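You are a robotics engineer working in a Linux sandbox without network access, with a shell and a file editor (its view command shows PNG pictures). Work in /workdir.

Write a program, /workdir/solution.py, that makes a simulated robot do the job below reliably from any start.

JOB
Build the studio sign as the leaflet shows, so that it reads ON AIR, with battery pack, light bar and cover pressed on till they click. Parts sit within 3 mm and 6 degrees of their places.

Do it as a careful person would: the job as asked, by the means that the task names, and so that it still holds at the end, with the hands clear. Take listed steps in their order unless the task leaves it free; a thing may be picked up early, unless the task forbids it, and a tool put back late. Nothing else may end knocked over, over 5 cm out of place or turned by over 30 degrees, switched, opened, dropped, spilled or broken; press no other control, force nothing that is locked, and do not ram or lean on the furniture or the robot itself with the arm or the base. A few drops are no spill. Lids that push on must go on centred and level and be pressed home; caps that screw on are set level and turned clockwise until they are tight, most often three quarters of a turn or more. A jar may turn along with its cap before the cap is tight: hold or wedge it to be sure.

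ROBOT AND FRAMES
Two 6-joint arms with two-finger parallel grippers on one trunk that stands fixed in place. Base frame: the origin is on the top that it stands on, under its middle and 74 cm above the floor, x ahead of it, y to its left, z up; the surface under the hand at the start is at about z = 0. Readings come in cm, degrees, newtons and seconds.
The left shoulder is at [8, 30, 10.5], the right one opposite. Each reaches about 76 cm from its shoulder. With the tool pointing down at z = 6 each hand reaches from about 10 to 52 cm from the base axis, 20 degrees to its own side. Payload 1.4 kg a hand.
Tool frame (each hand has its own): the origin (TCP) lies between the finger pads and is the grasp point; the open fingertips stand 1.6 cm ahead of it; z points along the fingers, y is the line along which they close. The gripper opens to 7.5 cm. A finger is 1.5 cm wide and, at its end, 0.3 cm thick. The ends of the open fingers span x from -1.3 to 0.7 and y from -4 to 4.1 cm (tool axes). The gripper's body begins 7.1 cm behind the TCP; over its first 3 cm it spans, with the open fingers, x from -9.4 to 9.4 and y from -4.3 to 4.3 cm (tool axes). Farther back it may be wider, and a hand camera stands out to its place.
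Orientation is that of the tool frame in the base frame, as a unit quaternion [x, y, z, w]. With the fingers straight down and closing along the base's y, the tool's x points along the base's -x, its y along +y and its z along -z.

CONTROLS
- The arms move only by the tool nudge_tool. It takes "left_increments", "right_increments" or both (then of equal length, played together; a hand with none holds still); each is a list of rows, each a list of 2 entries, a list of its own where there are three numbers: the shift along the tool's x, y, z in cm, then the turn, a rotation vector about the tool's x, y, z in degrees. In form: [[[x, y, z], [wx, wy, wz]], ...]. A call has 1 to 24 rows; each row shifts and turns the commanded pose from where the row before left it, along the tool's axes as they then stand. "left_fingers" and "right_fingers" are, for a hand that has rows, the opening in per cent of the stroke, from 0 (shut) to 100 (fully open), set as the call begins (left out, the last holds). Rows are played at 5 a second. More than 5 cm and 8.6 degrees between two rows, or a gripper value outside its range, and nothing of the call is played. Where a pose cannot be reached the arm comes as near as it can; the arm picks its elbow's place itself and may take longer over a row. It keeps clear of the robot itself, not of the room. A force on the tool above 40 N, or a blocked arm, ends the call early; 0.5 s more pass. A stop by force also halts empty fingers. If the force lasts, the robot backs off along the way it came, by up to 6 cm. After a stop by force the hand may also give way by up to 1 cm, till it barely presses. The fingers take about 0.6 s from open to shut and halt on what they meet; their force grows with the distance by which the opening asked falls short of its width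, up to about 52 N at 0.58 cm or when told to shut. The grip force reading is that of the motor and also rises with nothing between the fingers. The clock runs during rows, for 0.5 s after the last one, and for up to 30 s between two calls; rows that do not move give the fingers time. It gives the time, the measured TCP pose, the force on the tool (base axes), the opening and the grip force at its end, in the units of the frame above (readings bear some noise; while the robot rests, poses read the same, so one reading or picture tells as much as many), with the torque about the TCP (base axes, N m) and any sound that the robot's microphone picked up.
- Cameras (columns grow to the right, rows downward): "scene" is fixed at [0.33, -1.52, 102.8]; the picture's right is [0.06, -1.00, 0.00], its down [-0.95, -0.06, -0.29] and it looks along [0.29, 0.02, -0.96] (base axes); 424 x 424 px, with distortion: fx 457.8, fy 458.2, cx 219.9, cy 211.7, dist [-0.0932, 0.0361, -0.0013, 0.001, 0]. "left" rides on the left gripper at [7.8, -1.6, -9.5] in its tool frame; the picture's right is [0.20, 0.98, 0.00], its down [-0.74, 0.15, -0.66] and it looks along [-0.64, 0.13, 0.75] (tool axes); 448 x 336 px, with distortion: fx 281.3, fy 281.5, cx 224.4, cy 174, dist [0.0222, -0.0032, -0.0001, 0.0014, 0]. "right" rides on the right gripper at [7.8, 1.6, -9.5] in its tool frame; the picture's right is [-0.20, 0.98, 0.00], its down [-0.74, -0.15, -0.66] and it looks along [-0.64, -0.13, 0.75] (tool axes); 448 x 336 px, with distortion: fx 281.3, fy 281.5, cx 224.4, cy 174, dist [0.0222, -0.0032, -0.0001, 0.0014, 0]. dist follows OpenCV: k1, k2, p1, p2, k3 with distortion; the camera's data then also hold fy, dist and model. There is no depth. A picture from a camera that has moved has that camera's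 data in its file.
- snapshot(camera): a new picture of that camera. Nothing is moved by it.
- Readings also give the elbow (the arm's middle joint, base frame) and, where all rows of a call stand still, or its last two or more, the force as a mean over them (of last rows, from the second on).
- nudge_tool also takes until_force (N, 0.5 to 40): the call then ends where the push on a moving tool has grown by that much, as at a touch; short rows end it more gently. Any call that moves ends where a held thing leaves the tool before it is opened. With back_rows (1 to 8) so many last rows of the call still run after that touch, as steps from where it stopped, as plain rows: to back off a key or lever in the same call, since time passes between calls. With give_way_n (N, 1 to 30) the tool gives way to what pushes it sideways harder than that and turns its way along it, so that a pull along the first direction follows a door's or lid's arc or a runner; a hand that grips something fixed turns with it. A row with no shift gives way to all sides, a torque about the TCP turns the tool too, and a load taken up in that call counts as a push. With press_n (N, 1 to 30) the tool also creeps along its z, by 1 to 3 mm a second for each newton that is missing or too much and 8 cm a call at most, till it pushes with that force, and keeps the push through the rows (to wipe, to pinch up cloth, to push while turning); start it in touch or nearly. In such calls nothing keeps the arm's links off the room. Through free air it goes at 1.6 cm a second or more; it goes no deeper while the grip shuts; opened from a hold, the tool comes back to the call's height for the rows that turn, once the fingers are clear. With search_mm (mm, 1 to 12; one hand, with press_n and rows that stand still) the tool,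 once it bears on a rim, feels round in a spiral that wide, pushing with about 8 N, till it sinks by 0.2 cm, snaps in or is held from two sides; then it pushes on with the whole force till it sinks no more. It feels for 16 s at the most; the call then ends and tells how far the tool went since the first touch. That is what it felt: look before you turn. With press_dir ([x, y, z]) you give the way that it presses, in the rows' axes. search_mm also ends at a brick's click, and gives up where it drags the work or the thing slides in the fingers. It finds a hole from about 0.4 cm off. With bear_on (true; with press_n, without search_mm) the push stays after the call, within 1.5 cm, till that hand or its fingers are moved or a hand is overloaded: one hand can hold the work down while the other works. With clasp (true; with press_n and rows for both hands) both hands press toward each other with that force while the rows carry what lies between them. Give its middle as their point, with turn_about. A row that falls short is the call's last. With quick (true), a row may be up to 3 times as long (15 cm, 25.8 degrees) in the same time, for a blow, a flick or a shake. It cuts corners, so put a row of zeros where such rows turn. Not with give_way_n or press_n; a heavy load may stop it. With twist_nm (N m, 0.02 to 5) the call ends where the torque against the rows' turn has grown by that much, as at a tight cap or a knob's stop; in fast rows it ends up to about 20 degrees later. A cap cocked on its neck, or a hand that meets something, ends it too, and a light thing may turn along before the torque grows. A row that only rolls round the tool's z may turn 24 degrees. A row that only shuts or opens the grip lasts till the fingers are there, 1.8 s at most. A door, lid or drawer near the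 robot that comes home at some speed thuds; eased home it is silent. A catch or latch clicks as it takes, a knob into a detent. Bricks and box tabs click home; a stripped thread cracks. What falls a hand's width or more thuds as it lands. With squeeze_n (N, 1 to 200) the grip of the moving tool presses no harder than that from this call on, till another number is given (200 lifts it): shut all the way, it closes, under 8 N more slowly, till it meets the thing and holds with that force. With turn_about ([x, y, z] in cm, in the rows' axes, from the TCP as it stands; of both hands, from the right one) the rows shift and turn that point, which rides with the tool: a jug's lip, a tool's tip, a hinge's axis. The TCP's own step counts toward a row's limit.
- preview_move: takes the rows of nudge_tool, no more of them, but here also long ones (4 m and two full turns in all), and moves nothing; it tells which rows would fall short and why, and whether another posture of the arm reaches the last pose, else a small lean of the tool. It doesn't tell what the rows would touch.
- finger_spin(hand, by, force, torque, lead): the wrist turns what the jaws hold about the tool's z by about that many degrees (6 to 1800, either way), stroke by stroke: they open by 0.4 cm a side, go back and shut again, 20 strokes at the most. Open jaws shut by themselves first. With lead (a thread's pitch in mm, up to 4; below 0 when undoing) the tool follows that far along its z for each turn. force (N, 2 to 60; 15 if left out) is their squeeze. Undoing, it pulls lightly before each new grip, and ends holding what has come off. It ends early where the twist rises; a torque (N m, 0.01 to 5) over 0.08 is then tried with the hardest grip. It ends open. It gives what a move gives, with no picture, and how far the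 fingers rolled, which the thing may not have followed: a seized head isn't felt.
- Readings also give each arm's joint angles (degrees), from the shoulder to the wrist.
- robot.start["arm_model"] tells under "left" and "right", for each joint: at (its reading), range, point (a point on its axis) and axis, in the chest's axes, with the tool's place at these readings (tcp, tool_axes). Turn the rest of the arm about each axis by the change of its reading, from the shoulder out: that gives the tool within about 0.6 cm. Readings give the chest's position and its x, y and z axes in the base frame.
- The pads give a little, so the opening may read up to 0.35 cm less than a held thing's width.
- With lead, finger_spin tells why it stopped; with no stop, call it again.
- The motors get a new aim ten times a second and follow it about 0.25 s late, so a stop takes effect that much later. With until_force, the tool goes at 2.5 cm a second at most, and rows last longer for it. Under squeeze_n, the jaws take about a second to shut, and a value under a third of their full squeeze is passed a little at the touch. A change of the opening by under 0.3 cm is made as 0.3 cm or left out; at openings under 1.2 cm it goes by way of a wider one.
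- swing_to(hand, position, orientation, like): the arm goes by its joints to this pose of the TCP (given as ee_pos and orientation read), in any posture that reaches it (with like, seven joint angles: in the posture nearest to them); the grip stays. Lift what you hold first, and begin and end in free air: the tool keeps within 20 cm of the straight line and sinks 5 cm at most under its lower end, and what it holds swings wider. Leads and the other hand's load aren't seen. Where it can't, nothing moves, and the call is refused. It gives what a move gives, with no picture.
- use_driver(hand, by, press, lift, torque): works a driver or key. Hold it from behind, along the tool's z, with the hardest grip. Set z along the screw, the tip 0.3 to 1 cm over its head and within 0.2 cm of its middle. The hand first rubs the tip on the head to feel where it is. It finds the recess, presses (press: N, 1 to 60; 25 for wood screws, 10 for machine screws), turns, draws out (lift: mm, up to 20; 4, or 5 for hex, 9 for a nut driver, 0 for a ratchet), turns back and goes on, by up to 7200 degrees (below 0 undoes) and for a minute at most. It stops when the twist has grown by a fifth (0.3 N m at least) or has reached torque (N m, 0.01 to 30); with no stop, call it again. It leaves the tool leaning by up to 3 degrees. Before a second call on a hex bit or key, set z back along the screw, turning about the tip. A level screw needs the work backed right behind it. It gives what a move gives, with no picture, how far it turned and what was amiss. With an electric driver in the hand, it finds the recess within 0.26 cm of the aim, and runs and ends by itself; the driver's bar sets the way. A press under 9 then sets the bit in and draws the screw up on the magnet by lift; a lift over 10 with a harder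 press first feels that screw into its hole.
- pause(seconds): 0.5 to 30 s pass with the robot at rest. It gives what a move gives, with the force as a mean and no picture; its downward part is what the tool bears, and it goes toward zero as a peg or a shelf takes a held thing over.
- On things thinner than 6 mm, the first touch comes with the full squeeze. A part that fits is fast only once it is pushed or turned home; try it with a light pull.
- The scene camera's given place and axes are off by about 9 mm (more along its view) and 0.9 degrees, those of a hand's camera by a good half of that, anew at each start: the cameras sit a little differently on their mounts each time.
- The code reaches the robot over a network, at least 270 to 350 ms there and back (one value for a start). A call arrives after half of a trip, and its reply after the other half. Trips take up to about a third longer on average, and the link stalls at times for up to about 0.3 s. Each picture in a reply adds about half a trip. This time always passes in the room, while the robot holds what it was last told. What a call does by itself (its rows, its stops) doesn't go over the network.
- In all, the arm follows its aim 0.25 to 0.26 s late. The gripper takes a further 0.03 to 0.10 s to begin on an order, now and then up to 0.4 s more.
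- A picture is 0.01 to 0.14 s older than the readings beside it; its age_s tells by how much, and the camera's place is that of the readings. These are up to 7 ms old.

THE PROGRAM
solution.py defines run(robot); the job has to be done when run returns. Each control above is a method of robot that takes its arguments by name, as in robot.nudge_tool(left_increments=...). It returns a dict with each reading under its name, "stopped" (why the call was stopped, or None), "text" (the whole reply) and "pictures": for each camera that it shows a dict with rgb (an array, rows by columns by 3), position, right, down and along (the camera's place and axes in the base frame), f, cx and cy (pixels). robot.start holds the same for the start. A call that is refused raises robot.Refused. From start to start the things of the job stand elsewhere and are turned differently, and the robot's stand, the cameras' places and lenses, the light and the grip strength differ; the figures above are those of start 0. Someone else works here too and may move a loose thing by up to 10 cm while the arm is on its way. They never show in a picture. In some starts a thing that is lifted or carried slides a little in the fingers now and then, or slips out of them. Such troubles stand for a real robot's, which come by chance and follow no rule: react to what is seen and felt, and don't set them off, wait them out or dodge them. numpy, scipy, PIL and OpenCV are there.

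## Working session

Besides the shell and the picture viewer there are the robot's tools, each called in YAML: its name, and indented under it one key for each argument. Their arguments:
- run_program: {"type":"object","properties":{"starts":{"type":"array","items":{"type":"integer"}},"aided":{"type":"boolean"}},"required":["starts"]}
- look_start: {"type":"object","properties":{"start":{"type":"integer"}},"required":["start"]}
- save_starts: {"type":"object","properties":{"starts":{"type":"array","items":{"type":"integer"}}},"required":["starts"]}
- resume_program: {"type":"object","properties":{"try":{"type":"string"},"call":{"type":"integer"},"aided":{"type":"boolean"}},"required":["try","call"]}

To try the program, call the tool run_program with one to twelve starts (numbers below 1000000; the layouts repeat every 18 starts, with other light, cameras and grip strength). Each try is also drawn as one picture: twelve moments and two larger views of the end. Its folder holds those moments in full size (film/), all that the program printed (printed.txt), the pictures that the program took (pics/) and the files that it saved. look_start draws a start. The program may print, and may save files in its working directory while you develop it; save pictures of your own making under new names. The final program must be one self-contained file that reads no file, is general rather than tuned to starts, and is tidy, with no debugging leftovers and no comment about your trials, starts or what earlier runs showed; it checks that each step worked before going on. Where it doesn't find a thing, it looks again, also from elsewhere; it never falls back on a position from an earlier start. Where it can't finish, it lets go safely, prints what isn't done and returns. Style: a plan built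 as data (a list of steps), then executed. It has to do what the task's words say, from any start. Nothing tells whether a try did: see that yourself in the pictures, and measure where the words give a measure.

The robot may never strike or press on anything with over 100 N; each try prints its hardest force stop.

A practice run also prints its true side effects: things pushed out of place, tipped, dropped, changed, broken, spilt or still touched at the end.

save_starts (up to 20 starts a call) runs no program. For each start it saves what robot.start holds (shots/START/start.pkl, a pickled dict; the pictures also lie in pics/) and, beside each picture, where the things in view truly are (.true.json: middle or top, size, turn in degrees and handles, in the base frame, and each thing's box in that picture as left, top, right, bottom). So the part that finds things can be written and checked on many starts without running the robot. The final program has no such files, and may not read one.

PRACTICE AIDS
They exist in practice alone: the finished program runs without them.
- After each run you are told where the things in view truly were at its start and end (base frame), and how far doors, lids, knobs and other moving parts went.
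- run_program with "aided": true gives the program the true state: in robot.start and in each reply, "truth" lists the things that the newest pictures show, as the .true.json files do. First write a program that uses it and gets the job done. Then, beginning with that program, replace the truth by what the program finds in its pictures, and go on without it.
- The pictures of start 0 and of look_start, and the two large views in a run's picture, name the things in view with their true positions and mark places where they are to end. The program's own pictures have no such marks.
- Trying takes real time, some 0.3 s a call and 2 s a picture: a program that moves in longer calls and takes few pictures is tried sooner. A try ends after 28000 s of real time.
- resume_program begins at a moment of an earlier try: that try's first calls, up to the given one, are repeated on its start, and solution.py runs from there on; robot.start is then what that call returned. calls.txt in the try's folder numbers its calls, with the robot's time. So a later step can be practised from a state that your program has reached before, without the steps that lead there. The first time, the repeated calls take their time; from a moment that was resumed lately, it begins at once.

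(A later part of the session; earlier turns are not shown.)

run_program:
  starts: [3,4,5,13,16,17]
  aided: true

```text
start 3: the program ran to its end; ended at 1006 s after 461 calls; force stops 0; side effects: none; picture: runs/029_start3/film.png
truly, at the start (base frame, cm): o-shaped letter middle [17.4, 15.5, 2.9], turned 151.0 degrees; n-shaped letter middle [49.3, 29.2, 3.5], turned 85.0 degrees; a-shaped letter middle [40.1, 22.1, 3.5], turned 131.0 degrees; i-shaped letter middle [33.9, 35.2, 0.6], turned -154.0 degrees; r-shaped letter middle [17.3, 25.1, 0.6], turned 77.0 degrees; red panel middle [35.5, -22.3, 4.9], turned 0.0 degrees; light bar middle [46.5, 8.1, 1.3], turned -83.0 degrees; battery pack middle [43.7, -6.6, 2.0], turned -116.0 degrees; sign cover middle [35.5, -33.5, 1.9], turned 0.0 degrees; field recorder middle [48.0, 38.5, 3.1], turned -90.0 degrees; purple t-shirt middle [36.3, -51.2, 4.4], its own corners (two of the hem, then the upper outer ends) [[35.5, -41.8, 0.3], [38.1, -52.2, 0.2], [23.4, -43.1, 1.2], [42.2, -44.3, 0.1]], the middle of its top edge [33.1, -62.2, 0.5], 12% lying open; blue lead middle [33.4, 49.5, 0.3]; headphone amp middle [48.0, 51.5, 3.7], turned -90.0 degrees; purple lead middle [25.5, 49.5, 0.3]; blue work board middle [35.5, -4.0, 1.3], turned -90.0 degrees; sign plinth middle [29.1, -4.0, 6.1], turned -90.0 degrees
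truly, at the end (base frame, cm): o-shaped letter middle [25.4, 4.7, 5.1], turned 90.0 degrees; n-shaped letter middle [25.4, 1.0, 5.1], turned -90.0 degrees; a-shaped letter middle [25.4, -5.1, 5.1], turned 90.0 degrees; i-shaped letter middle [25.5, -8.9, 5.1], turned -90.0 degrees; r-shaped letter middle [25.4, -12.7, 5.1], turned -90.0 degrees; red panel middle [27.3, -4.0, 6.5], turned 90.0 degrees; battery pack middle [32.1, -4.0, 3.6], turned -90.0 degrees; sign cover middle [27.2, -4.0, 11.3], turned 90.0 degrees; purple lead middle [25.5, 49.5, 0.3]; purple t-shirt middle [36.3, -51.2, 4.4], its own corners (two of the hem, then the upper outer ends) [[35.5, -41.8, 0.3], [38.1, -52.2, 0.2], [23.4, -43.1, 1.2], [42.2, -44.3, 0.1]], the middle of its top edge [33.1, -62.2, 0.5], 12% lying open; blue lead middle [33.4, 49.5, 0.3]; headphone amp middle [48.0, 51.5, 3.7], turned -90.0 degrees; field recorder middle [48.0, 38.5, 3.1], turned -90.0 degrees
fit letter R: the letter R slipped out of the left hand
The sign is built.

start 4: the program ran to its end; ended at 1365 s after 533 calls; force stops 0; side effects: none; picture: runs/029_start4/film.png
truly, at the start (base frame, cm): o-shaped letter middle [17.5, -6.5, 0.6], turned 136.0 degrees; n-shaped letter middle [49.5, 19.6, 3.5], turned -39.0 degrees; a-shaped letter middle [40.1, 9.8, 3.5], turned 175.0 degrees; i-shaped letter middle [44.8, 8.4, 3.5], turned -85.0 degrees; r-shaped letter middle [21.2, 10.7, 3.5], turned 46.0 degrees; red panel middle [35.5, -32.3, 4.9], turned 0.0 degrees; light bar middle [42.3, -20.3, 1.3], turned 108.0 degrees; battery pack middle [43.1, -7.5, 2.0], turned 10.0 degrees; sign cover middle [35.5, -43.5, 1.9], turned 0.0 degrees; field recorder middle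 [48.0, 28.5, 3.1], turned -90.0 degrees; blue lead middle [33.4, 39.5, 0.3]; headphone amp middle [48.0, 41.5, 3.7], turned -90.0 degrees; blue work board middle [35.5, -14.0, 1.3], turned -90.0 degrees; purple lead middle [25.5, 39.5, 0.3]; sign plinth middle [29.1, -14.0, 6.1], turned -90.0 degrees; studio sign leaflet middle [61.2, -14.1, 13.3], turned -90.0 degrees
truly, at the end (base frame, cm): o-shaped letter middle [25.4, -4.0, 4.7], turned -90.0 degrees; n-shaped letter middle [49.6, 19.7, 3.5], turned -39.0 degrees; a-shaped letter middle [40.2, 9.9, 3.5], turned 175.0 degrees; i-shaped letter middle [44.9, 8.5, 3.5], turned -85.0 degrees; r-shaped letter middle [21.3, 10.8, 3.5], turned 46.0 degrees; red panel middle [35.5, -32.2, 4.9], turned 0.0 degrees; light bar middle [28.9, -13.9, 3.3], turned 90.0 degrees; battery pack middle [32.2, -13.9, 3.6], turned -89.0 degrees; sign cover middle [35.5, -43.4, 1.9], turned 0.0 degrees; purple plug middle [23.4, 53.4, 0.6], turned 0.0 degrees; purple plug middle [27.6, 53.4, 0.6], turned 0.0 degrees; purple lead middle [25.5, 39.5, 0.3]; blue plug middle [31.4, 54.5, 0.7], turned 0.0 degrees; blue plug middle [35.6, 54.5, 0.7], turned 0.0 degrees; purple t-shirt middle [36.3, -61.2, 4.4], its own corners (two of the hem, then the upper outer ends) [[35.5, -51.8, 0.3], [38.1, -62.2, 0.2], [23.4, -53.1, 1.2], [42.2, -54.3, 0.1]], the middle of its top edge [33.1, -72.2, 0.5], 12% lying open; blue lead middle [33.4, 39.5, 0.3]
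fit light bar: the light bar did not go into its place
fit letter O: the fingers missed the letter O
fit letter O: the letter O is not in its place
fit letter O: the letter O is not as it was
fit letter O: the letter O is not as it was
fit letter O: the letter O is not as it was
fit letter O: something is in the way of the right hand
fit letter O: the fingers missed the letter O
fit letter O: the letter O is not as it was
Not done: fit letter O, fit letter N, fit letter R, fit letter I, fit letter A, fit red panel, fit cover, park left arm, park right arm

start 5: the program ran to its end; ended at 1148 s after 501 calls; force stops 0; side effects: none; picture: runs/029_start5/film.png
truly, at the start (base frame, cm): o-shaped letter middle [14.3, 15.2, 2.9], turned -79.0 degrees; n-shaped letter middle [35.5, 18.0, 3.5], turned -90.0 degrees; a-shaped letter middle [48.0, 28.9, 3.5], turned -61.0 degrees; i-shaped letter middle [39.2, 18.2, 3.5], turned 77.0 degrees; r-shaped letter middle [30.9, 26.3, 3.5], turned 77.0 degrees; red panel middle [35.5, -22.3, 4.9], turned 0.0 degrees; light bar middle [39.5, 0.0, 1.7], turned -90.0 degrees; battery pack middle [46.3, 5.8, 2.0], turned 175.0 degrees; sign cover middle [35.5, -33.5, 1.9], turned 0.0 degrees; field recorder middle [48.0, 38.5, 3.1], turned -90.0 degrees; purple t-shirt middle [36.3, -51.2, 4.4], its own corners (two of the hem, then the upper outer ends) [[35.5, -41.8, 0.3], [38.1, -52.2, 0.2], [23.4, -43.1, 1.2], [42.2, -44.3, 0.1]], the middle of its top edge [33.1, -62.2, 0.5], 12% lying open; blue lead middle [33.4, 49.5, 0.3]; headphone amp middle [48.0, 51.5, 3.7], turned -90.0 degrees; purple lead middle [25.5, 49.5, 0.3]; blue work board middle [35.5, -4.0, 1.3], turned -90.0 degrees; sign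 plinth middle [29.1, -4.0, 6.1], turned -90.0 degrees
truly, at the end (base frame, cm): o-shaped letter middle [25.4, 4.8, 5.1], turned -91.0 degrees; n-shaped letter middle [25.5, 0.9, 5.1], turned -90.0 degrees; a-shaped letter middle [25.4, -5.0, 5.1], turned -90.0 degrees; i-shaped letter middle [25.4, -8.8, 5.1], turned 90.0 degrees; r-shaped letter middle [25.4, -12.7, 5.1], turned -90.0 degrees; red panel middle [27.1, -4.1, 6.5], turned 90.0 degrees; battery pack middle [32.1, -4.0, 3.6], turned -90.0 degrees; sign cover middle [27.2, -4.0, 11.3], turned 90.0 degrees; purple lead middle [25.5, 49.5, 0.3]; blue lead middle [33.4, 49.5, 0.3]; purple t-shirt middle [36.3, -51.2, 4.4], its own corners (two of the hem, then the upper outer ends) [[35.5, -41.8, 0.3], [38.1, -52.2, 0.2], [23.4, -43.1, 1.2], [42.2, -44.3, 0.1]], the middle of its top edge [33.1, -62.2, 0.5], 12% lying open; headphone amp middle [48.0, 51.5, 3.7], turned -90.0 degrees
fit battery pack: the battery pack is not as it was
fit light bar: the light bar did not go into its place
The sign is built.

start 13: the program ran to its end; ended at 931 s after 419 calls; force stops 0; side effects: none; picture: runs/029_start13/film.png
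truly, at the start (base frame, cm): o-shaped letter middle [30.6, 18.7, 3.5], turned 38.0 degrees; n-shaped letter middle [48.3, 29.3, 3.5], turned 148.0 degrees; a-shaped letter middle [47.2, 21.7, 3.5], turned 59.0 degrees; i-shaped letter middle [39.2, 30.3, 3.5], turned -55.0 degrees; r-shaped letter middle [26.1, 33.9, 2.9], turned 144.0 degrees; red panel middle [35.5, -22.3, 4.9], turned 0.0 degrees; light bar middle [45.6, -0.5, 1.3], turned -90.0 degrees; sign cover middle [35.5, -33.5, 1.9], turned 0.0 degrees; field recorder middle [48.0, 38.5, 3.1], turned -90.0 degrees; purple t-shirt middle [36.3, -51.2, 4.4], its own corners (two of the hem, then the upper outer ends) [[35.5, -41.8, 0.3], [38.1, -52.2, 0.2], [23.4, -43.1, 1.2], [42.2, -44.3, 0.1]], the middle of its top edge [33.1, -62.2, 0.5], 12% lying open; blue lead middle [33.4, 49.5, 0.3]; headphone amp middle [48.0, 51.5, 3.7], turned -90.0 degrees; purple lead middle [25.5, 49.5, 0.3]; blue work board middle [35.5, -4.0, 1.3], turned -90.0 degrees; sign plinth middle [29.1, -4.0, 6.1], turned -90.0 degrees; studio sign leaflet middle [61.4, -1.5, 13.3], turned -91.0 degrees
truly, at the end (base frame, cm): o-shaped letter middle [25.4, 4.7, 5.1], turned -90.0 degrees; n-shaped letter middle [25.4, 0.9, 5.1], turned -90.0 degrees; a-shaped letter middle [25.4, -5.2, 5.1], turned -90.0 degrees; i-shaped letter middle [25.5, -8.9, 5.1], turned -90.0 degrees; r-shaped letter middle [25.5, -12.8, 5.1], turned -90.0 degrees; red panel middle [27.2, -4.1, 6.5], turned 90.0 degrees; light bar middle [28.8, -4.0, 3.3], turned -90.0 degrees; battery pack middle [32.1, -4.1, 3.6], turned -90.0 degrees; sign cover middle [27.2, -4.0, 11.3], turned 90.0 degrees; purple lead middle [25.5, 49.5, 0.3]; purple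 plug middle [27.6, 63.4, 0.6], turned 0.0 degrees; purple t-shirt middle [36.3, -51.2, 4.4], its own corners (two of the hem, then the upper outer ends) [[35.5, -41.8, 0.3], [38.1, -52.2, 0.2], [23.4, -43.1, 1.2], [42.2, -44.3, 0.1]], the middle of its top edge [33.1, -62.2, 0.5], 12% lying open; blue plug middle [31.4, 64.5, 0.7], turned 0.0 degrees; blue lead middle [33.4, 49.5, 0.3]; blue plug middle [35.6, 64.5, 0.7], turned 0.0 degrees; yellow plug middle [23.4, 78.3, 0.6], turned 180.0 degrees
The sign is built.

start 16: the program ran to its end; ended at 1082 s after 605 calls; force stops 0; side effects: none; picture: runs/029_start16/film.png
truly, at the start (base frame, cm): o-shaped letter middle [22.7, 13.2, 3.5], turned 149.0 degrees; n-shaped letter middle [39.7, 29.3, 3.5], turned -129.0 degrees; a-shaped letter middle [45.6, 18.4, 3.5], turned 81.0 degrees; i-shaped letter middle [36.3, 21.8, 3.5], turned 25.0 degrees; red panel middle [35.5, -22.3, 4.9], turned 0.0 degrees; light bar middle [46.1, 2.6, 1.3], turned 81.0 degrees; battery pack middle [43.1, -12.1, 2.0], turned -132.0 degrees; sign cover middle [35.5, -33.5, 1.9], turned 0.0 degrees; field recorder middle [48.0, 38.5, 3.1], turned -90.0 degrees; purple t-shirt middle [36.3, -51.2, 4.4], its own corners (two of the hem, then the upper outer ends) [[35.5, -41.8, 0.3], [38.1, -52.2, 0.2], [23.4, -43.1, 1.2], [42.2, -44.3, 0.1]], the middle of its top edge [33.1, -62.2, 0.5], 12% lying open; blue lead middle [33.4, 49.5, 0.3]; headphone amp middle [48.0, 51.5, 3.7], turned -90.0 degrees; purple lead middle [25.5, 49.5, 0.3]; blue work board middle [35.5, -4.0, 1.3], turned -90.0 degrees; sign plinth middle [29.1, -4.0, 6.1], turned -90.0 degrees; studio sign leaflet middle [61.0, -4.0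, 13.3], turned -90.0 degrees
truly, at the end (base frame, cm): o-shaped letter middle [22.7, 13.4, 3.5], turned 149.0 degrees; n-shaped letter middle [39.8, 29.5, 3.5], turned -129.0 degrees; a-shaped letter middle [45.6, 18.6, 3.5], turned 81.0 degrees; i-shaped letter middle [36.3, 22.0, 3.5], turned 25.0 degrees; r-shaped letter middle [29.7, 35.1, 2.9], turned -44.0 degrees; red panel middle [35.5, -22.0, 4.9], turned 0.0 degrees; light bar middle [11.4, -0.9, 1.1], turned -100.0 degrees; battery pack middle [32.1, -3.7, 3.6], turned -90.0 degrees; sign cover middle [35.5, -33.3, 1.9], turned 0.0 degrees; purple lead middle [25.5, 49.5, 0.3]; purple t-shirt middle [36.3, -51.2, 4.4], its own corners (two of the hem, then the upper outer ends) [[35.5, -41.8, 0.3], [38.1, -52.2, 0.2], [23.4, -43.1, 1.2], [42.2, -44.3, 0.1]], the middle of its top edge [33.1, -62.2, 0.5], 12% lying open; blue lead middle [33.4, 49.5, 0.3]; headphone amp middle [48.0, 51.5, 3.7], turned -90.0 degrees
fit light bar: the light bar did not go into its place
fit light bar: the light bar did not go into its place
fit light bar: the light bar did not go into its place
fit light bar: the light bar did not go into its place
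fit light bar: the light bar did not go into its place
fit light bar: the light bar did not go into its place
fit light bar: the light bar did not go into its place
fit light bar: the light bar did not go into its place
Not done: fit light bar, fit letter O, fit letter N, fit letter R, fit letter I, fit letter A, fit red panel, fit cover, park left arm, park right arm

start 17: the program ran to its end; ended at 1142 s after 500 calls; force stops 0; side effects: none; picture: runs/029_start17/film.png
truly, at the start (base frame, cm): o-shaped letter middle [24.2, 8.6, 3.5], turned -9.0 degrees; n-shaped letter middle [40.7, 20.4, 3.5], turned 167.0 degrees; a-shaped letter middle [44.2, 15.0, 3.5], turned 25.0 degrees; i-shaped letter middle [30.0, 19.0, 3.5], turned 2.0 degrees; r-shaped letter middle [6.7, 14.0, 2.9], turned 161.0 degrees; red panel middle [30.5, -27.3, 4.9], turned 0.0 degrees; light bar middle [36.3, -7.1, 1.3], turned 96.0 degrees; battery pack middle [42.5, 1.6, 2.0], turned -99.0 degrees; sign cover middle [30.5, -38.5, 1.9], turned 0.0 degrees; field recorder middle [43.0, 33.5, 3.1], turned -90.0 degrees; headphone amp middle [43.0, 46.5, 3.7], turned -90.0 degrees; blue lead middle [28.4, 44.5, 0.3]; blue work board middle [30.5, -9.0, 1.3], turned -90.0 degrees; studio sign leaflet middle [56.0, -9.0, 13.3], turned -90.0 degrees; purple lead middle [20.5, 44.5, 0.3]; sign plinth middle [24.1, -9.0, 6.1], turned -90.0 degrees
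truly, at the end (base frame, cm): o-shaped letter middle [20.5, -0.3, 5.1], turned -90.0 degrees; n-shaped letter middle [20.5, -4.1, 5.1], turned -90.0 degrees; a-shaped letter middle [20.5, -10.1, 5.1], turned -90.0 degrees; i-shaped letter middle [20.4, -13.9, 5.1], turned -90.0 degrees; r-shaped letter middle [20.4, -17.8, 5.1], turned -90.0 degrees; red panel middle [22.3, -9.1, 6.5], turned 90.0 degrees; light bar middle [23.8, -9.0, 3.3], turned 90.0 degrees; battery pack middle [27.1, -9.0, 3.6], turned -90.0 degrees; sign cover middle [22.2, -9.0, 11.3], turned 90.0 degrees; purple t-shirt middle [31.3, -56.2, 4.4], its own corners (two of the hem, then the upper outer ends) [[30.5, -46.8, 0.3], [33.1, -57.2, 0.2], [18.4, -48.1, 1.2], [37.2, -49.3, 0.1]], the middle of its top edge [28.1, -67.2, 0.5], 12% lying open; blue lead middle [28.4, 44.5, 0.3]; blue plug middle [30.6, 59.5, 0.7], turned 0.0 degrees; headphone amp middle [43.0, 46.5, 3.7], turned -90.0 degrees; audio interface middle [43.0, 66.0, 3.9], turned -90.0 degrees; field recorder middle [43.0, 33.5, 3.1], turned -90.0 degrees
fit red panel: the red panel is not in its place
The sign is built.
```

View /workdir/runs/029_start3/film.png

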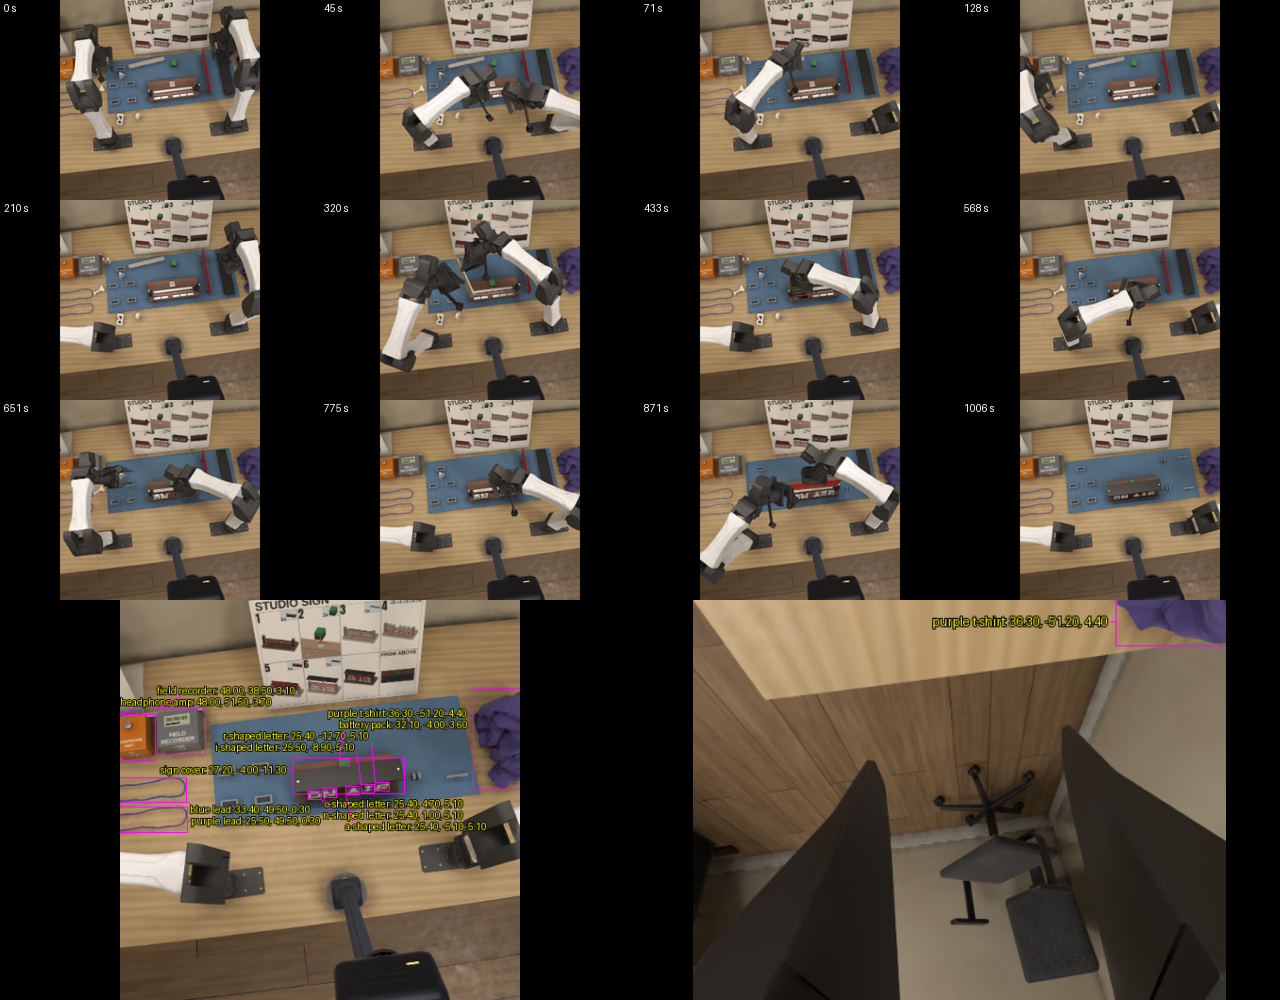

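```bash
cd /workdir; cat runs/029_start16/log.txt | cut -c1-170 | head -130
```

```text
v-01 == wake left arm call 0 t 0.0 cpu 1
v-01 == wake right arm call 7 t None cpu 1
v-01 == survey work board call 14 t None cpu 2
v-01 == calibrate left arm call 15 t None cpu 2
v001 == calibrate right arm call 19 t None cpu 4
v003 == find battery pack call 25 t None cpu 5
v005    inspect right 0.78 [ 7.55 -8.24  2.  ] | pack up[-0.  0.  1.] m17.3 e0.94 c0.92 s1.00 | pack up[-0. -0.  1.] m7.9 e0.39 c0.54 s1.00 f0.86
v005   found battery pack truth[0.01 0.08 0.09] y-132 t0
v005 == find light bar call 28 t None cpu 6
v007    inspect right 0.87 [10.45  5.61  1.3 ] | bar up[ 0.02 -1.    0.02] m20.8 e0.79 c0.83 s1.00 | bar up[ 0.01 -0.22 -0.97] m17.1 e0.70 c0.86 s1.00 f0.73
v007   found light bar truth[ 0.04 -0.11 -0.07] y81 t90
v007 == find letter O call 31 t None cpu 7
v009    inspect left 0.76 [-5.91 39.15  2.88] | R up[-0.    0.01  1.  ] m24.7 e0.83 c1.00 s1.00 | O up[-0.01 -0.01  1.  ] m16.7 e0.54 c0.96 s1.00 f0.61
v009   found letter R truth[-0.02 -0.03 -0.03] y-44 t0
v010    inspect left 0.66 [-12.93  17.27   3.48] | O up[ 0.   -0.01  1.  ] m20.5 e0.79 c1.00 s0.87 | O up[ 0.05  1.   -0.03] m10.5 e0.38 c0.86 s0.94 f0.61
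v010   found letter O truth[ 0.04 -0.03 -0.03] y149 t0
v011    inspect left 0.86 [10.23 22.34  3.48] | A up[-0.    0.01  1.  ] m21.1 e0.84 c0.99 s0.96 | A up[-0.01  0.99  0.11] m13.5 e0.52 c0.95 s0.96 f0.59
v011   found letter A truth[-0.06  0.06 -0.03] y81 t0
v012    inspect left 0.74 [ 0.87 25.96  3.48] | I up[-0.    0.01  1.  ] m18.0 e0.74 c1.00 s0.95 | I up[-0.01  1.    0.05] m8.2 e0.43 c0.86 s0.93 f0.75
v012   found letter I truth[ 0.01  0.02 -0.03] y25 t0
v013    inspect left 0.79 [ 4.29 33.31  3.48] | N up[-0.    0.01  1.  ] m26.2 e0.78 c0.99 s1.00 | N up[-0. -0.  1.] m16.5 e0.53 c0.81 s1.00 f0.59
v013   found letter N truth[-0.01 -0.04 -0.06] y-129 t0
v013 == find letter N call 44 t None cpu 28
v013 == find letter R call 44 t None cpu 28
v013 == find letter I call 44 t None cpu 28
v013 == find letter A call 44 t None cpu 28
v013 == find red panel call 44 t None cpu 28
v014    inspect left 0.77 [  0.   -18.3    4.84] | panel up[ 0.   -0.06  1.  ] m52.7 e0.84 c0.89 s0.81 | panel up[ 0.01 -0.    1.  ] m32.6 e0.44 c0.78 s0.81 f0.77
v014   found red panel truth[-0.02  0.07 -0.04] y0 t3
v014 == find cover call 46 t None cpu 29
v015    inspect right 0.98 [  0.   -29.5    1.85] | cover up[0.01 0.   1.  ] m53.4 e0.93 c0.90 s0.85 | cover up[-0.    0.01  1.  ] m23.4 e0.31 c0.95 s0.85 f0.80
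v015   found cover truth[ 0.07  0.03 -0.  ] y0 t0
v015 == fit battery pack call 50 t None cpu 31
v016  pick right seat 2.2 2.6 [ 0.    0.26 -0.97] 128.8
v017    sight 0.96 | pack up[-0.  0.  1.] m17.5 e0.82 c0.94 s1.00 [ 0.06 -0.17 -0.06  0.12 -0.12 -0.2 ] truth[-0.05  0.25  0.15] y-132 t0
v017   closed 2.6 2.53 [-0.1   0.07 -0.02 -0.16 -0.21 -0.05]
v017  move right seat 1.1 [ 0.    0.26 -0.97] 144.2
v017   seat at call 58
v018   hold 0.87 fit 0.81 [-0.08  0.01 -0.21  0.01 -0.64 -0.07] truth[0.06 0.   0.08] y-90 t0
v019   hold 0.88 fit 0.80 [-0.02 -0.01  0.02  0.01 -0.12  0.01] truth[ 0.02 -0.02  0.02] y-90 t0
v019      dip [-0. -0.] [-0.04 -0.01  0.03 -0.04 -0.03  0.04]
v019        push 5 -0.10
v019      dip [ 0.06 -0.  ] [ 0.28  0.06 -0.05  0.28  0.06 -0.08]
v019        push 5 0.01
v019        push 10 -0.07
v019      dip [-0.    0.06] [-0.14  0.12 -0.19 -0.14  0.1  -0.18]
v019        push 5 0.23
v019        push 10 0.40
v019   entered True 176.7 truth[0.03 0.   0.5 ] y-90 t1
v019     ! 73  ['heard: snap']
v019    press 15 True -0.03 [-1.6, -0.3, 15.6]
v019 == fit light bar call 76 t 183.2 cpu 32
v020  pick left hand over 13.9 2.2 [0.26 0.97 0.  ] 124.6
v021    sight 0.87 | bar up[ 0.01 -1.    0.  ] m13.9 e0.61 c0.77 s0.62 [-0.   -0.01 -0.    0.32  1.28  1.04] truth[ 0.05 -0.11 -0.07] y80 t90
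v022    sight 0.70 | bar up[ 0.02 -1.   -0.01] m10.5 e0.54 c0.77 s0.62 [ 0.01  0.03 -0.01 -0.03  0.34  0.02] truth[ 0.04 -0.14 -0.06] y80 t90
v022   closed 2.2 2.05 [ 0.08  0.    0.05 -0.21  0.1  -0.04]
v022  move left hand over 11.8 [0.26 0.97 0.  ] 203.0
v023   hold 0.79 fit 0.81 [-0.53 -0.03  0.6  -0.21 -2.86  0.42] truth[-0.29  0.64  0.12] y-13 t35
v023   glow 0
v024   hand-over fit 0.83 [-0.38  0.79  0.06  1.15  1.19 -1.49]
v025   hand-over fit 0.84 [-0.42  0.81  0.08  0.94  1.31 -1.68]
v025   closed 1.4 1.31 [-0.05 -0.09  0.1   0.51 -1.19  0.05]
v025  move right seat 5.8 [ 0.26  0.   -0.97] 237.3
v025   seat at call 103
v026   hold 0.89 fit 0.86 [-0.04 -0.01 -0.05 -0.26 -0.15 -0.29] truth[ 0.   -0.13  0.07] y-89 t1
v026   glow 1.0
v027   hold 0.89 fit 0.86 [ 0.03  0.01 -0.05  0.06  0.07  0.04] truth[-0.04 -0.02 -0.01] y-91 t3
v027   glow 1.0
v027      rub 0 [-0.78 -0.07 -0.57 -0.68  0.03  1.4 ] w 0.40 F 2.0 [0. 0. 0. 0. 0. 0.]
v027      rub 1 [ 0.24 -0.03 -0.85  0.25 -0.05 -0.25] w 0.40 F 2.2 [0. 0. 0. 0. 0. 0.]
v027      rub 1 [ 0.26 -0.09 -0.8   0.26  0.02 -0.48] w 0.48 F 2.2 [0.   0.   0.   0.   0.08 0.  ]
v027      rub 1 [ 0.25 -0.08 -0.77  0.26 -0.22 -0.66] w 0.56 F 2.2 [0.   0.   0.   0.   0.01 0.  ]
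v027   entered True 270.3 truth[0.02 0.1  0.2 ] y-90 t1
v027    press 15 False 0.22 [0.0, -0.8, 17.4]
v027    press 21 False 0.10 [-1.0, -1.1, 23.3]
v027    press 27 False -0.29 [-0.7, -1.9, 28.0]
v027    press 31 False -0.40 [-2.2, -3.8, 31.8]
v028   hold 0.89 fit 0.86 [-0.   -0.02  0.02  0.5  -0.15 -0.13] truth[ 0.04 -0.03  0.01] y-90 t1
v028   glow 1.0
v029   hold 0.89 fit 0.85 [ 0.   -0.   -0.01  0.04 -0.06  0.  ] truth[ 0.04 -0.08 -0.  ] y-90 t3
v029   glow 1.0
v029      rub 0 [-0.79 -0.02 -0.64 -0.69  0.03  1.33] w 0.40 F 1.9 [0. 0. 0. 0. 0. 0.]
v029      rub 1 [ 0.25  0.03 -0.87  0.26 -0.06 -0.32] w 0.40 F 2.2 [0. 0. 0. 0. 0. 0.]
v029      rub 1 [ 0.29 -0.03 -0.81  0.29  0.   -0.63] w 0.51 F 2.2 [0.   0.   0.   0.   0.11 0.  ]
v029   entered True 294.8 truth[0.02 0.1  0.2 ] y-90 t1
v029    press 15 False 0.19 [1.8, -0.7, 17.5]
v029    press 21 False 0.03 [0.1, -1.9, 24.0]
v029    press 27 False -0.29 [0.9, -2.1, 28.8]
v029    press 31 False -0.38 [0.7, -1.6, 34.7]
v030   hold 0.89 fit 0.86 [-0.   -0.    0.02 -0.16 -0.23 -0.07] truth[-0.   -0.    0.07] y-90 t1
v030   glow 1.0
v031   hold 0.90 fit 0.85 [-0.   -0.    0.    0.12  0.02 -0.02] truth[0.01 0.   0.01] y-90 t3
v031   glow 1.0
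v031      rub 0 [-0.62  0.07 -0.01 -0.55  0.16  1.63] w 0.40 F 2.0 [0. 0. 0. 0. 0. 0.]
v031      rub 0 [-0.35  0.42 -0.01 -0.28  0.03  1.6 ] w 0.32 F 2.4 [ 0.14 -0.08  0.    0.14  0.    0.  ]
v031      rub 0 [-0.51 -0.19 -0.57 -0.41  0.21  1.37] w 0.37 F 2.8 [ 0.14 -0.14  0.    0.14  0.    0.  ]
v031      rub 1 [ 0.22 -0.08 -0.92  0.22 -0.09 -0.3 ] w 0.40 F 2.2 [0. 0. 0. 0. 0. 0.]
v031      rub 1 [ 0.24 -0.1  -0.9   0.24  0.02 -0.61] w 0.42 F 2.2 [0.   0.   0.   0.   0.02 0.  ]
v031   entered True 322.1 truth[0.02 0.1  0.1 ] y-90 t0
v031    press 15 False 0.17 [-0.9, -1.8, 17.3]
v031    press 21 False 0.12 [-1.5, -1.9, 24.7]
v031    press 27 False -0.27 [-0.8, -1.4, 27.3]
v031    press 31 False -0.32 [1.3, -0.6, 34.0]
v031 fit light bar: the light bar did not go into its place
v031 == fit light bar call 157 t 332.3 cpu 37
v031  move right seat 5.6 [ 0.26  0.   -0.97] 332.3
v031   seat at call 157
v032   hold 0.86 fit 0.86 [-0.03 -0.    0.08 -0.1  -0.79 -0.06] truth[ 0.01 -0.08  0.01] y-90 t1
v032   glow 1.0
v033   hold 0.90 fit 0.86 [ 0.02  0.01 -0.04  0.05 -0.09  0.03] truth[0.01 0.03 0.01] y-90 t3
v033   glow 1.0
v033      rub 0 [-0.78  0.05 -0.46 -0.69  0.02  1.4 ] w 0.40 F 2.0 [0. 0. 0. 0. 0. 0.]
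v033      rub 0 [-0.96  0.13 -0.93 -0.79 -0.24  1.68] w 0.46 F 2.4 [0.21 0.06 0.   0.21 0.   0.  ]
v033      rub 1 [ 0.27  0.06 -0.86  0.28 -0.05 -0.31] w 0.40 F 2.2 [0. 0. 0. 0. 0. 0.]
v033      rub 1 [ 0.31  0.01 -0.8   0.31  0.   -0.59] w 0.59 F 2.2 [0.   0.   0.   0.   0.19 0.  ]
v033   entered True 350.3 truth[0.02 0.1  0.2 ] y-90 t1
v033    press 15 False 0.22 [-0.6, -2.4, 15.2]
v033    press 21 False 0.11 [0.6, -2.2, 22.0]
v033    press 27 False -0.25 [0.0, -2.0, 28.7]
v033    press 31 False -0.36 [0.4, -0.3, 33.6]
v034   hold 0.89 fit 0.88 [ 0.    0.01  0.02 -0.04 -0.29  0.05] truth[-0.    0.01  0.09] y-90 t1
v034   glow 1.0
v035   hold 0.89 fit 0.86 [-0.01 -0.    0.01  0.05 -0.03 -0.01] truth[-0.    0.05  0.09] y-90 t3
v035   glow 1.0
v035      rub 0 [-0.87  0.   -0.57 -0.77  0.02  1.38] w 0.40 F 2.0 [0. 0. 0. 0. 0. 0.]
v035      rub 1 [ 0.22  0.05 -0.88  0.23 -0.03 -0.27] w 0.40 F 2.2 [0. 0. 0. 0. 0. 0.]
v035      rub 1 [ 0.3  -0.02 -0.82  0.3   0.04 -0.59] w 0.51 F 2.2 [0.   0.   0.   0.   0.11 0.  ]
v035   entered True 374.4 truth[0.02 0.1  0.2 ] y-90 t1
v035    press 15 False 0.19 [1.4, -0.4, 18.0]
v035    press 21 False -0.08 [1.4, 0.4, 24.6]
```

```bash
cd /workdir; for s in 3 4 5 13 17; do echo "#### $s"; awk '/== fit light bar/{p=1} /== fit letter O/{p=0} p' runs/029_start$s/log.txt | grep -E "entered|press|!|move|did not" | cut -c1-150; done; awk '/== fit light bar/{p=1} p' runs/029_start16/log.txt | grep -E "entered|press 31|!" | cut -c1-150 | tail -42 | awk 'NR%2==1' | head -30
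```

```text
#### 3
v036  move left hand over 10.4 [ 0.26 -0.97  0.  ] 292.5
v040  move right seat 5.6 [ 0.26  0.   -0.97] 315.5
v042   entered False 368.8 truth[-0.09 -0.1   1.  ] y92 t0
v044   entered True 394.5 truth[ 0.02 -0.1   0.5 ] y90 t3
v044    press 15 False 0.25 [-1.0, -1.4, 16.5]
v044    press 21 False 0.18 [-0.9, -0.4, 23.5]
v044    press 27 False -0.04 [-1.2, -1.3, 28.7]
v044    press 31 False -0.37 [-0.4, 0.2, 30.7]
v046   entered True 423.9 truth[0.02 0.1  0.2 ] y90 t1
v046    press 15 False 0.10 [-1.3, -2.4, 14.1]
v046     ! 195  ['heard: snap']
v046    press 21 True -0.03 [0.5, -0.1, 22.4]
#### 4
v023  move right hand over 11.1 [0. 1. 0.] 228.9
v026  move left seat 5.5 [ 0.5   0.   -0.87] 252.0
v028   entered True 294.6 truth[0.02 0.   0.1 ] y90 t0
v028    press 15 False -0.16 [-0.5, -0.2, 17.3]
v028    press 21 False -0.80 [-2.2, 1.4, 21.8]
v028    press 27 False -1.16 [1.4, -1.6, 29.3]
v028     ! 128 stopped in row 4 (left hand): the arm was blocked (hand on something outside); the commanded pose is now the m []
v028    press 31 False -0.10 [0.9, 0.2, 4.8]
v030   entered True 348.4 truth[0.02 0.   0.1 ] y90 t0
v030    press 15 False 0.02 [2.2, -0.3, 18.4]
v030    press 21 False -0.54 [-0.9, 1.2, 22.0]
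v030    press 27 False -0.93 [2.2, -2.5, 29.7]
v030     ! 156 stopped in row 4 (left hand): the arm was blocked (hand on something outside); the commanded pose is now the m []
v030    press 31 False 0.21 [0.6, 2.6, 4.1]
v032   entered True 407.2 truth[0.02 0.   0.1 ] y90 t0
v032    press 15 False 0.04 [0.3, -1.1, 16.6]
v032    press 21 False -0.31 [-1.0, 1.1, 21.7]
v032    press 27 False -0.71 [-0.2, 0.9, 27.4]
v032     ! 186 stopped in row 4 (left hand): the arm was blocked (hand on something outside); the commanded pose is now the m []
v032    press 31 False 0.13 [0.0, 2.4, 4.3]
v032 fit light bar: the light bar did not go into its place
v032  move left set down 14.4 [ 0.5   0.   -0.87] 418.2
v034  move left seat 5.4 [ 0.5   0.   -0.87] 446.2
v036   entered True 465.0 truth[0.02 0.   0.2 ] y90 t0
v036    press 15 False -0.19 [-0.2, -0.1, 15.3]
v036     ! 214  ['heard: snap']
v036    press 21 True -0.59 [-2.7, 0.6, 22.6]
#### 5
v055  move right set down 14.5 [ 0.26  0.   -0.97] 448.6
v057  move right seat 5.6 [ 0.26  0.   -0.97] 479.2
v059   entered True 520.8 truth[0.02 0.   0.2 ] y-90 t1
v059    press 15 False 0.34 [1.0, -0.1, 19.7]
v059    press 21 False 0.22 [1.2, 0.0, 24.1]
v059    press 27 False -0.06 [-0.3, -1.2, 29.3]
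v059    press 31 False -0.11 [-1.7, -4.0, 32.9]
v061   entered True 546.1 truth[0.02 0.1  0.3 ] y-90 t1
v061    press 15 False 0.38 [-1.5, -2.1, 16.9]
v061    press 21 False 0.35 [-0.5, -2.0, 23.2]
v061    press 27 False 0.01 [-1.0, -0.1, 27.8]
v061    press 31 False -0.03 [-0.4, -2.0, 33.4]
v063   entered True 588.9 truth[0.02 0.1  0.2 ] y-90 t1
v063    press 15 False 0.30 [0.4, 1.8, 18.2]
v063    press 21 False 0.14 [1.8, 1.9, 23.8]
v063    press 27 False -0.19 [0.9, 1.3, 27.5]
v063    press 31 False -0.31 [1.7, 0.2, 34.3]
v063 fit light bar: the light bar did not go into its place
v063  move right set down 14.5 [ 0.26  0.   -0.97] 599.5
v065  move right seat 5.6 [ 0.26  0.   -0.97] 631.5
v067   entered True 655.1 truth[0.02 0.1  0.1 ] y-90 t0
v067     ! 271  ['heard: snap']
v067    press 15 True -0.02 [2.2, 1.0, 19.3]
#### 13
v030  move right hand over 11.8 [-0.5  -0.87  0.  ] 232.2
v033  move left seat 5.5 [ 0.5   0.   -0.87] 258.3
v035   entered True 298.3 truth[0.02 0.   0.1 ] y-90 t0
v035     ! 132  ['heard: snap']
v035    press 15 True 0.04 [-0.1, -0.4, 17.4]
#### 17
v028  move right hand over 11.4 [-0.5   0.87  0.  ] 315.8
v031  move left seat 5.5 [ 0.5   0.   -0.87] 337.3
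v033   entered True 387.2 truth[0.02 0.1  0.2 ] y90 t1
v033    press 15 False -0.10 [0.8, 0.1, 17.7]
v033     ! 162  ['heard: snap']
v033    press 21 True -0.74 [-1.4, 0.3, 21.7]
v033   entered True 350.3 truth[0.02 0.1  0.2 ] y-90 t1
v035   entered True 374.4 truth[0.02 0.1  0.2 ] y-90 t1
v037   entered True 400.3 truth[0.02 0.1  0.2 ] y-90 t1
v039   entered True 429.5 truth[0.02 0.1  0.3 ] y-90 t1
v041   entered True 456.8 truth[0.02 0.1  0.1 ] y-90 t0
v043   entered True 496.9 truth[0.02 0.   0.1 ] y-90 t0
v045   entered True 525.0 truth[0.02 0.1  0.2 ] y-90 t1
v047   entered True 552.4 truth[0.02 0.1  0.2 ] y-90 t1
v049   entered True 597.9 truth[0.11 0.1  0.2 ] y-90 t1
v051   entered True 625.8 truth[0.02 0.1  0.2 ] y-90 t1
v053   entered True 665.0 truth[0.11 0.1  0.2 ] y-90 t1
v055   entered True 689.2 truth[0.02 0.1  0.2 ] y-90 t1
v057   entered True 715.2 truth[0.02 0.1  0.2 ] y-90 t1
v059   entered True 756.8 truth[0.02 0.1  0.3 ] y-90 t2
v061   entered True 796.3 truth[0.02 0.1  0.1 ] y-90 t0
v063   entered True 841.4 truth[0.02 0.2  0.3 ] y-90 t1
v065   entered True 886.7 truth[0.02 0.2  0.3 ] y-90 t2
v067   entered True 910.8 truth[0.02 0.2  0.2 ] y-90 t1
v069   entered True 959.6 truth[0.02 0.2  0.3 ] y-90 t1
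v071   entered True 1002.3 truth[0.02 0.1  0.2 ] y-91 t1
v073   entered True 1046.2 truth[0.02 0.1  0.3 ] y-91 t1
```

```bash
cd /workdir; awk '/== fit letter O/{p=1} p' runs/029_start4/log.txt | cut -c1-210 | head -70
```

```text
v036 == fit letter O call 217 t 475.3 cpu 42
v037  pick left hand over 15.5 3.3 [ 0.   -0.97  0.26] 475.3
v038    sight 0.85 | O up[ 0.    1.   -0.02] m18.7 e0.75 c0.82 s1.00 [-0.01  0.04 -0.01  0.42 -0.62 -0.04] truth[0.09 0.07 0.01] y136 t91
v039    sight 0.84 | O up[ 0.01  1.   -0.02] m20.1 e0.80 c0.86 s1.00 [ 0.   -0.01 -0.    0.04 -0.35  0.05] truth[0.09 0.08 0.01] y136 t91
v040    sight 0.84 | O up[ 0.01  1.   -0.03] m18.5 e0.74 c0.80 s1.00 [ 0.01  0.04  0.02  0.02 -0.11 -0.03] truth[ 0.08  0.04 -0.01] y136 t91
v040   closed 3.3 3.24 [-0.13  0.38 -0.29 -6.98 -0.23  0.17]
v040  move left hand over 8.7 [ 0.   -0.97  0.26] 494.6
v041   hold 0.81 fit 0.42 [-2.84 -0.02  2.27  0.23  5.43  0.26] truth[-3.05  1.95  0.09] y-134 t61
v042   hand-over fit 0.28 [-0.4   0.4   0.48 -0.65 -0.16  0.02]
v043   hand-over fit 0.32 [ 0.23 -0.5   0.57  1.6   0.63 -0.24]
v043   closed 1.15 0.0 [ 0.01  0.09  0.04 -0.29 -0.1   0.09]
v043 fit letter O: the fingers missed the letter O
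v043 == fit letter O call 241 t 521.5 cpu 45
v043  move left hand over 8.0 [ 0.   -0.97  0.26] 500.8
v044   hold 0.00 fit 0.45 [ 2.02  0.02 -1.45 -0.1  -3.72 -0.39] truth[-0.64  1.01 -0.15] y-169 t46
v045   hand-over fit 0.73 [-0.69  0.63  0.51 -1.69 -0.56  0.37]
v046   hand-over fit 0.69 [-0.08  0.81  0.47 -2.25  1.2  -1.31]
v047   hand-over fit 0.34 [ 0.95  0.3   0.9  -0.5   0.69 -0.85]
v047   closed 1.15 1.04 [-0.1  -0.11  0.11 -0.7   0.44  1.87]
v047  move right seat 3.2 [ 0.71  0.   -0.71] 553.8
v047   seat at call 259
v048   hold 0.70 fit 0.81 [ 1.1   0.03  0.53  0.11 -3.57  0.38] truth[ 0.04 -0.07 -0.09] y-91 t3
v049   hold 0.74 fit 0.83 [-0.01  0.    0.    0.01 -0.24  0.02] truth[ 0.02  0.03 -0.14] y-90 t0
v049      dip [-0. -0.] [0.11 0.26 0.16 0.11 0.26 0.16]
v049        push 5 -0.17
v049      dip [-0. -0.] [0.08 0.27 0.13 0.08 0.25 0.09]
v049        push 5 -0.17
v049      dip [-0.   -0.06] [-0.18 -0.12  0.07 -0.18 -0.12  0.08]
v049        push 5 -0.14
v049      dip [-0. -0.] [-0.23 -0.06 -0.02 -0.23 -0.03  0.03]
v049        push 5 -0.08
v049        push 10 -0.12
v049      dip [ 0.06 -0.  ] [0.32 0.28 0.1  0.32 0.25 0.1 ]
v049        push 5 -0.19
v049      dip [ 0.06 -0.06] [-0.22  0.06  0.04 -0.22  0.06  0.06]
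v049        push 5 -0.13
v049      dip [ 0.06 -0.06] [-0.21 -0.08  0.02 -0.21 -0.08  0.08]
v049        push 5 -0.10
v049      dip [ 0.06 -0.06] [-0.17  0.02 -0.02 -0.17  0.04  0.03]
v049        push 5 -0.08
v049      dip [ 0.06 -0.06] [-0.28 -0.12 -0.05 -0.28 -0.1   0.05]
v049        push 5 -0.05
v049        push 10 -0.11
v049   entered False 650.4 truth[ 0.12 -0.4   0.92] y-90 t5
v050   hold 0.76 fit 0.86 [ 0.17 -0.01 -0.24 -0.4   2.55 -0.39] truth[ 0.05  0.13 -0.07] y-90 t5
v051   hold 0.74 fit 0.85 [ 0.01 -0.    0.01  0.04 -0.32 -0.04] truth[ 0.07  0.1  -0.06] y-90 t1
v051      dip [-0. -0.] [0.36 0.33 0.24 0.36 0.31 0.16]
v051        push 5 -0.26
v051      dip [-0. -0.] [ 0.05 -0.05  0.14  0.05 -0.08  0.08]
v051        push 5 -0.15
v051      dip [-0.    0.06] [ 0.07 -0.03  0.07  0.07 -0.04  0.03]
v051        push 5 -0.11
v051      dip [-0.06  0.06] [ 0.06 -0.07  0.08  0.06 -0.1   0.03]
v051        push 5 -0.05
v051        push 10 0.01
v051      dip [-0.12  0.06] [-0.11  0.    0.   -0.1  -0.01 -0.07]
v051        push 5 0.00
v051        push 10 0.15
v051      dip [-0.    0.18] [-0.05  0.37  0.12 -0.05  0.34  0.06]
v051        push 5 -0.16
v051      dip [-0.    0.12] [-0.06  0.17  0.18 -0.06  0.16  0.12]
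v051        push 5 -0.20
v051      dip [0.12 0.12] [0.23 0.23 0.19 0.23 0.19 0.11]
v051        push 5 -0.19
v051      dip [-0.12 -0.12] [-0.13 -0.12 -0.21 -0.13 -0.13 -0.27]
v051        push 5 0.27
v051        push 10 0.40
v051   entered True 731.9 truth[ 0.12 -0.7   0.82] y-90 t18
v051    press 5 False 0.56 [0.0, -1.2, 12.1]
v051    press 9 False 0.53 [-0.1, -3.2, 14.9]
```

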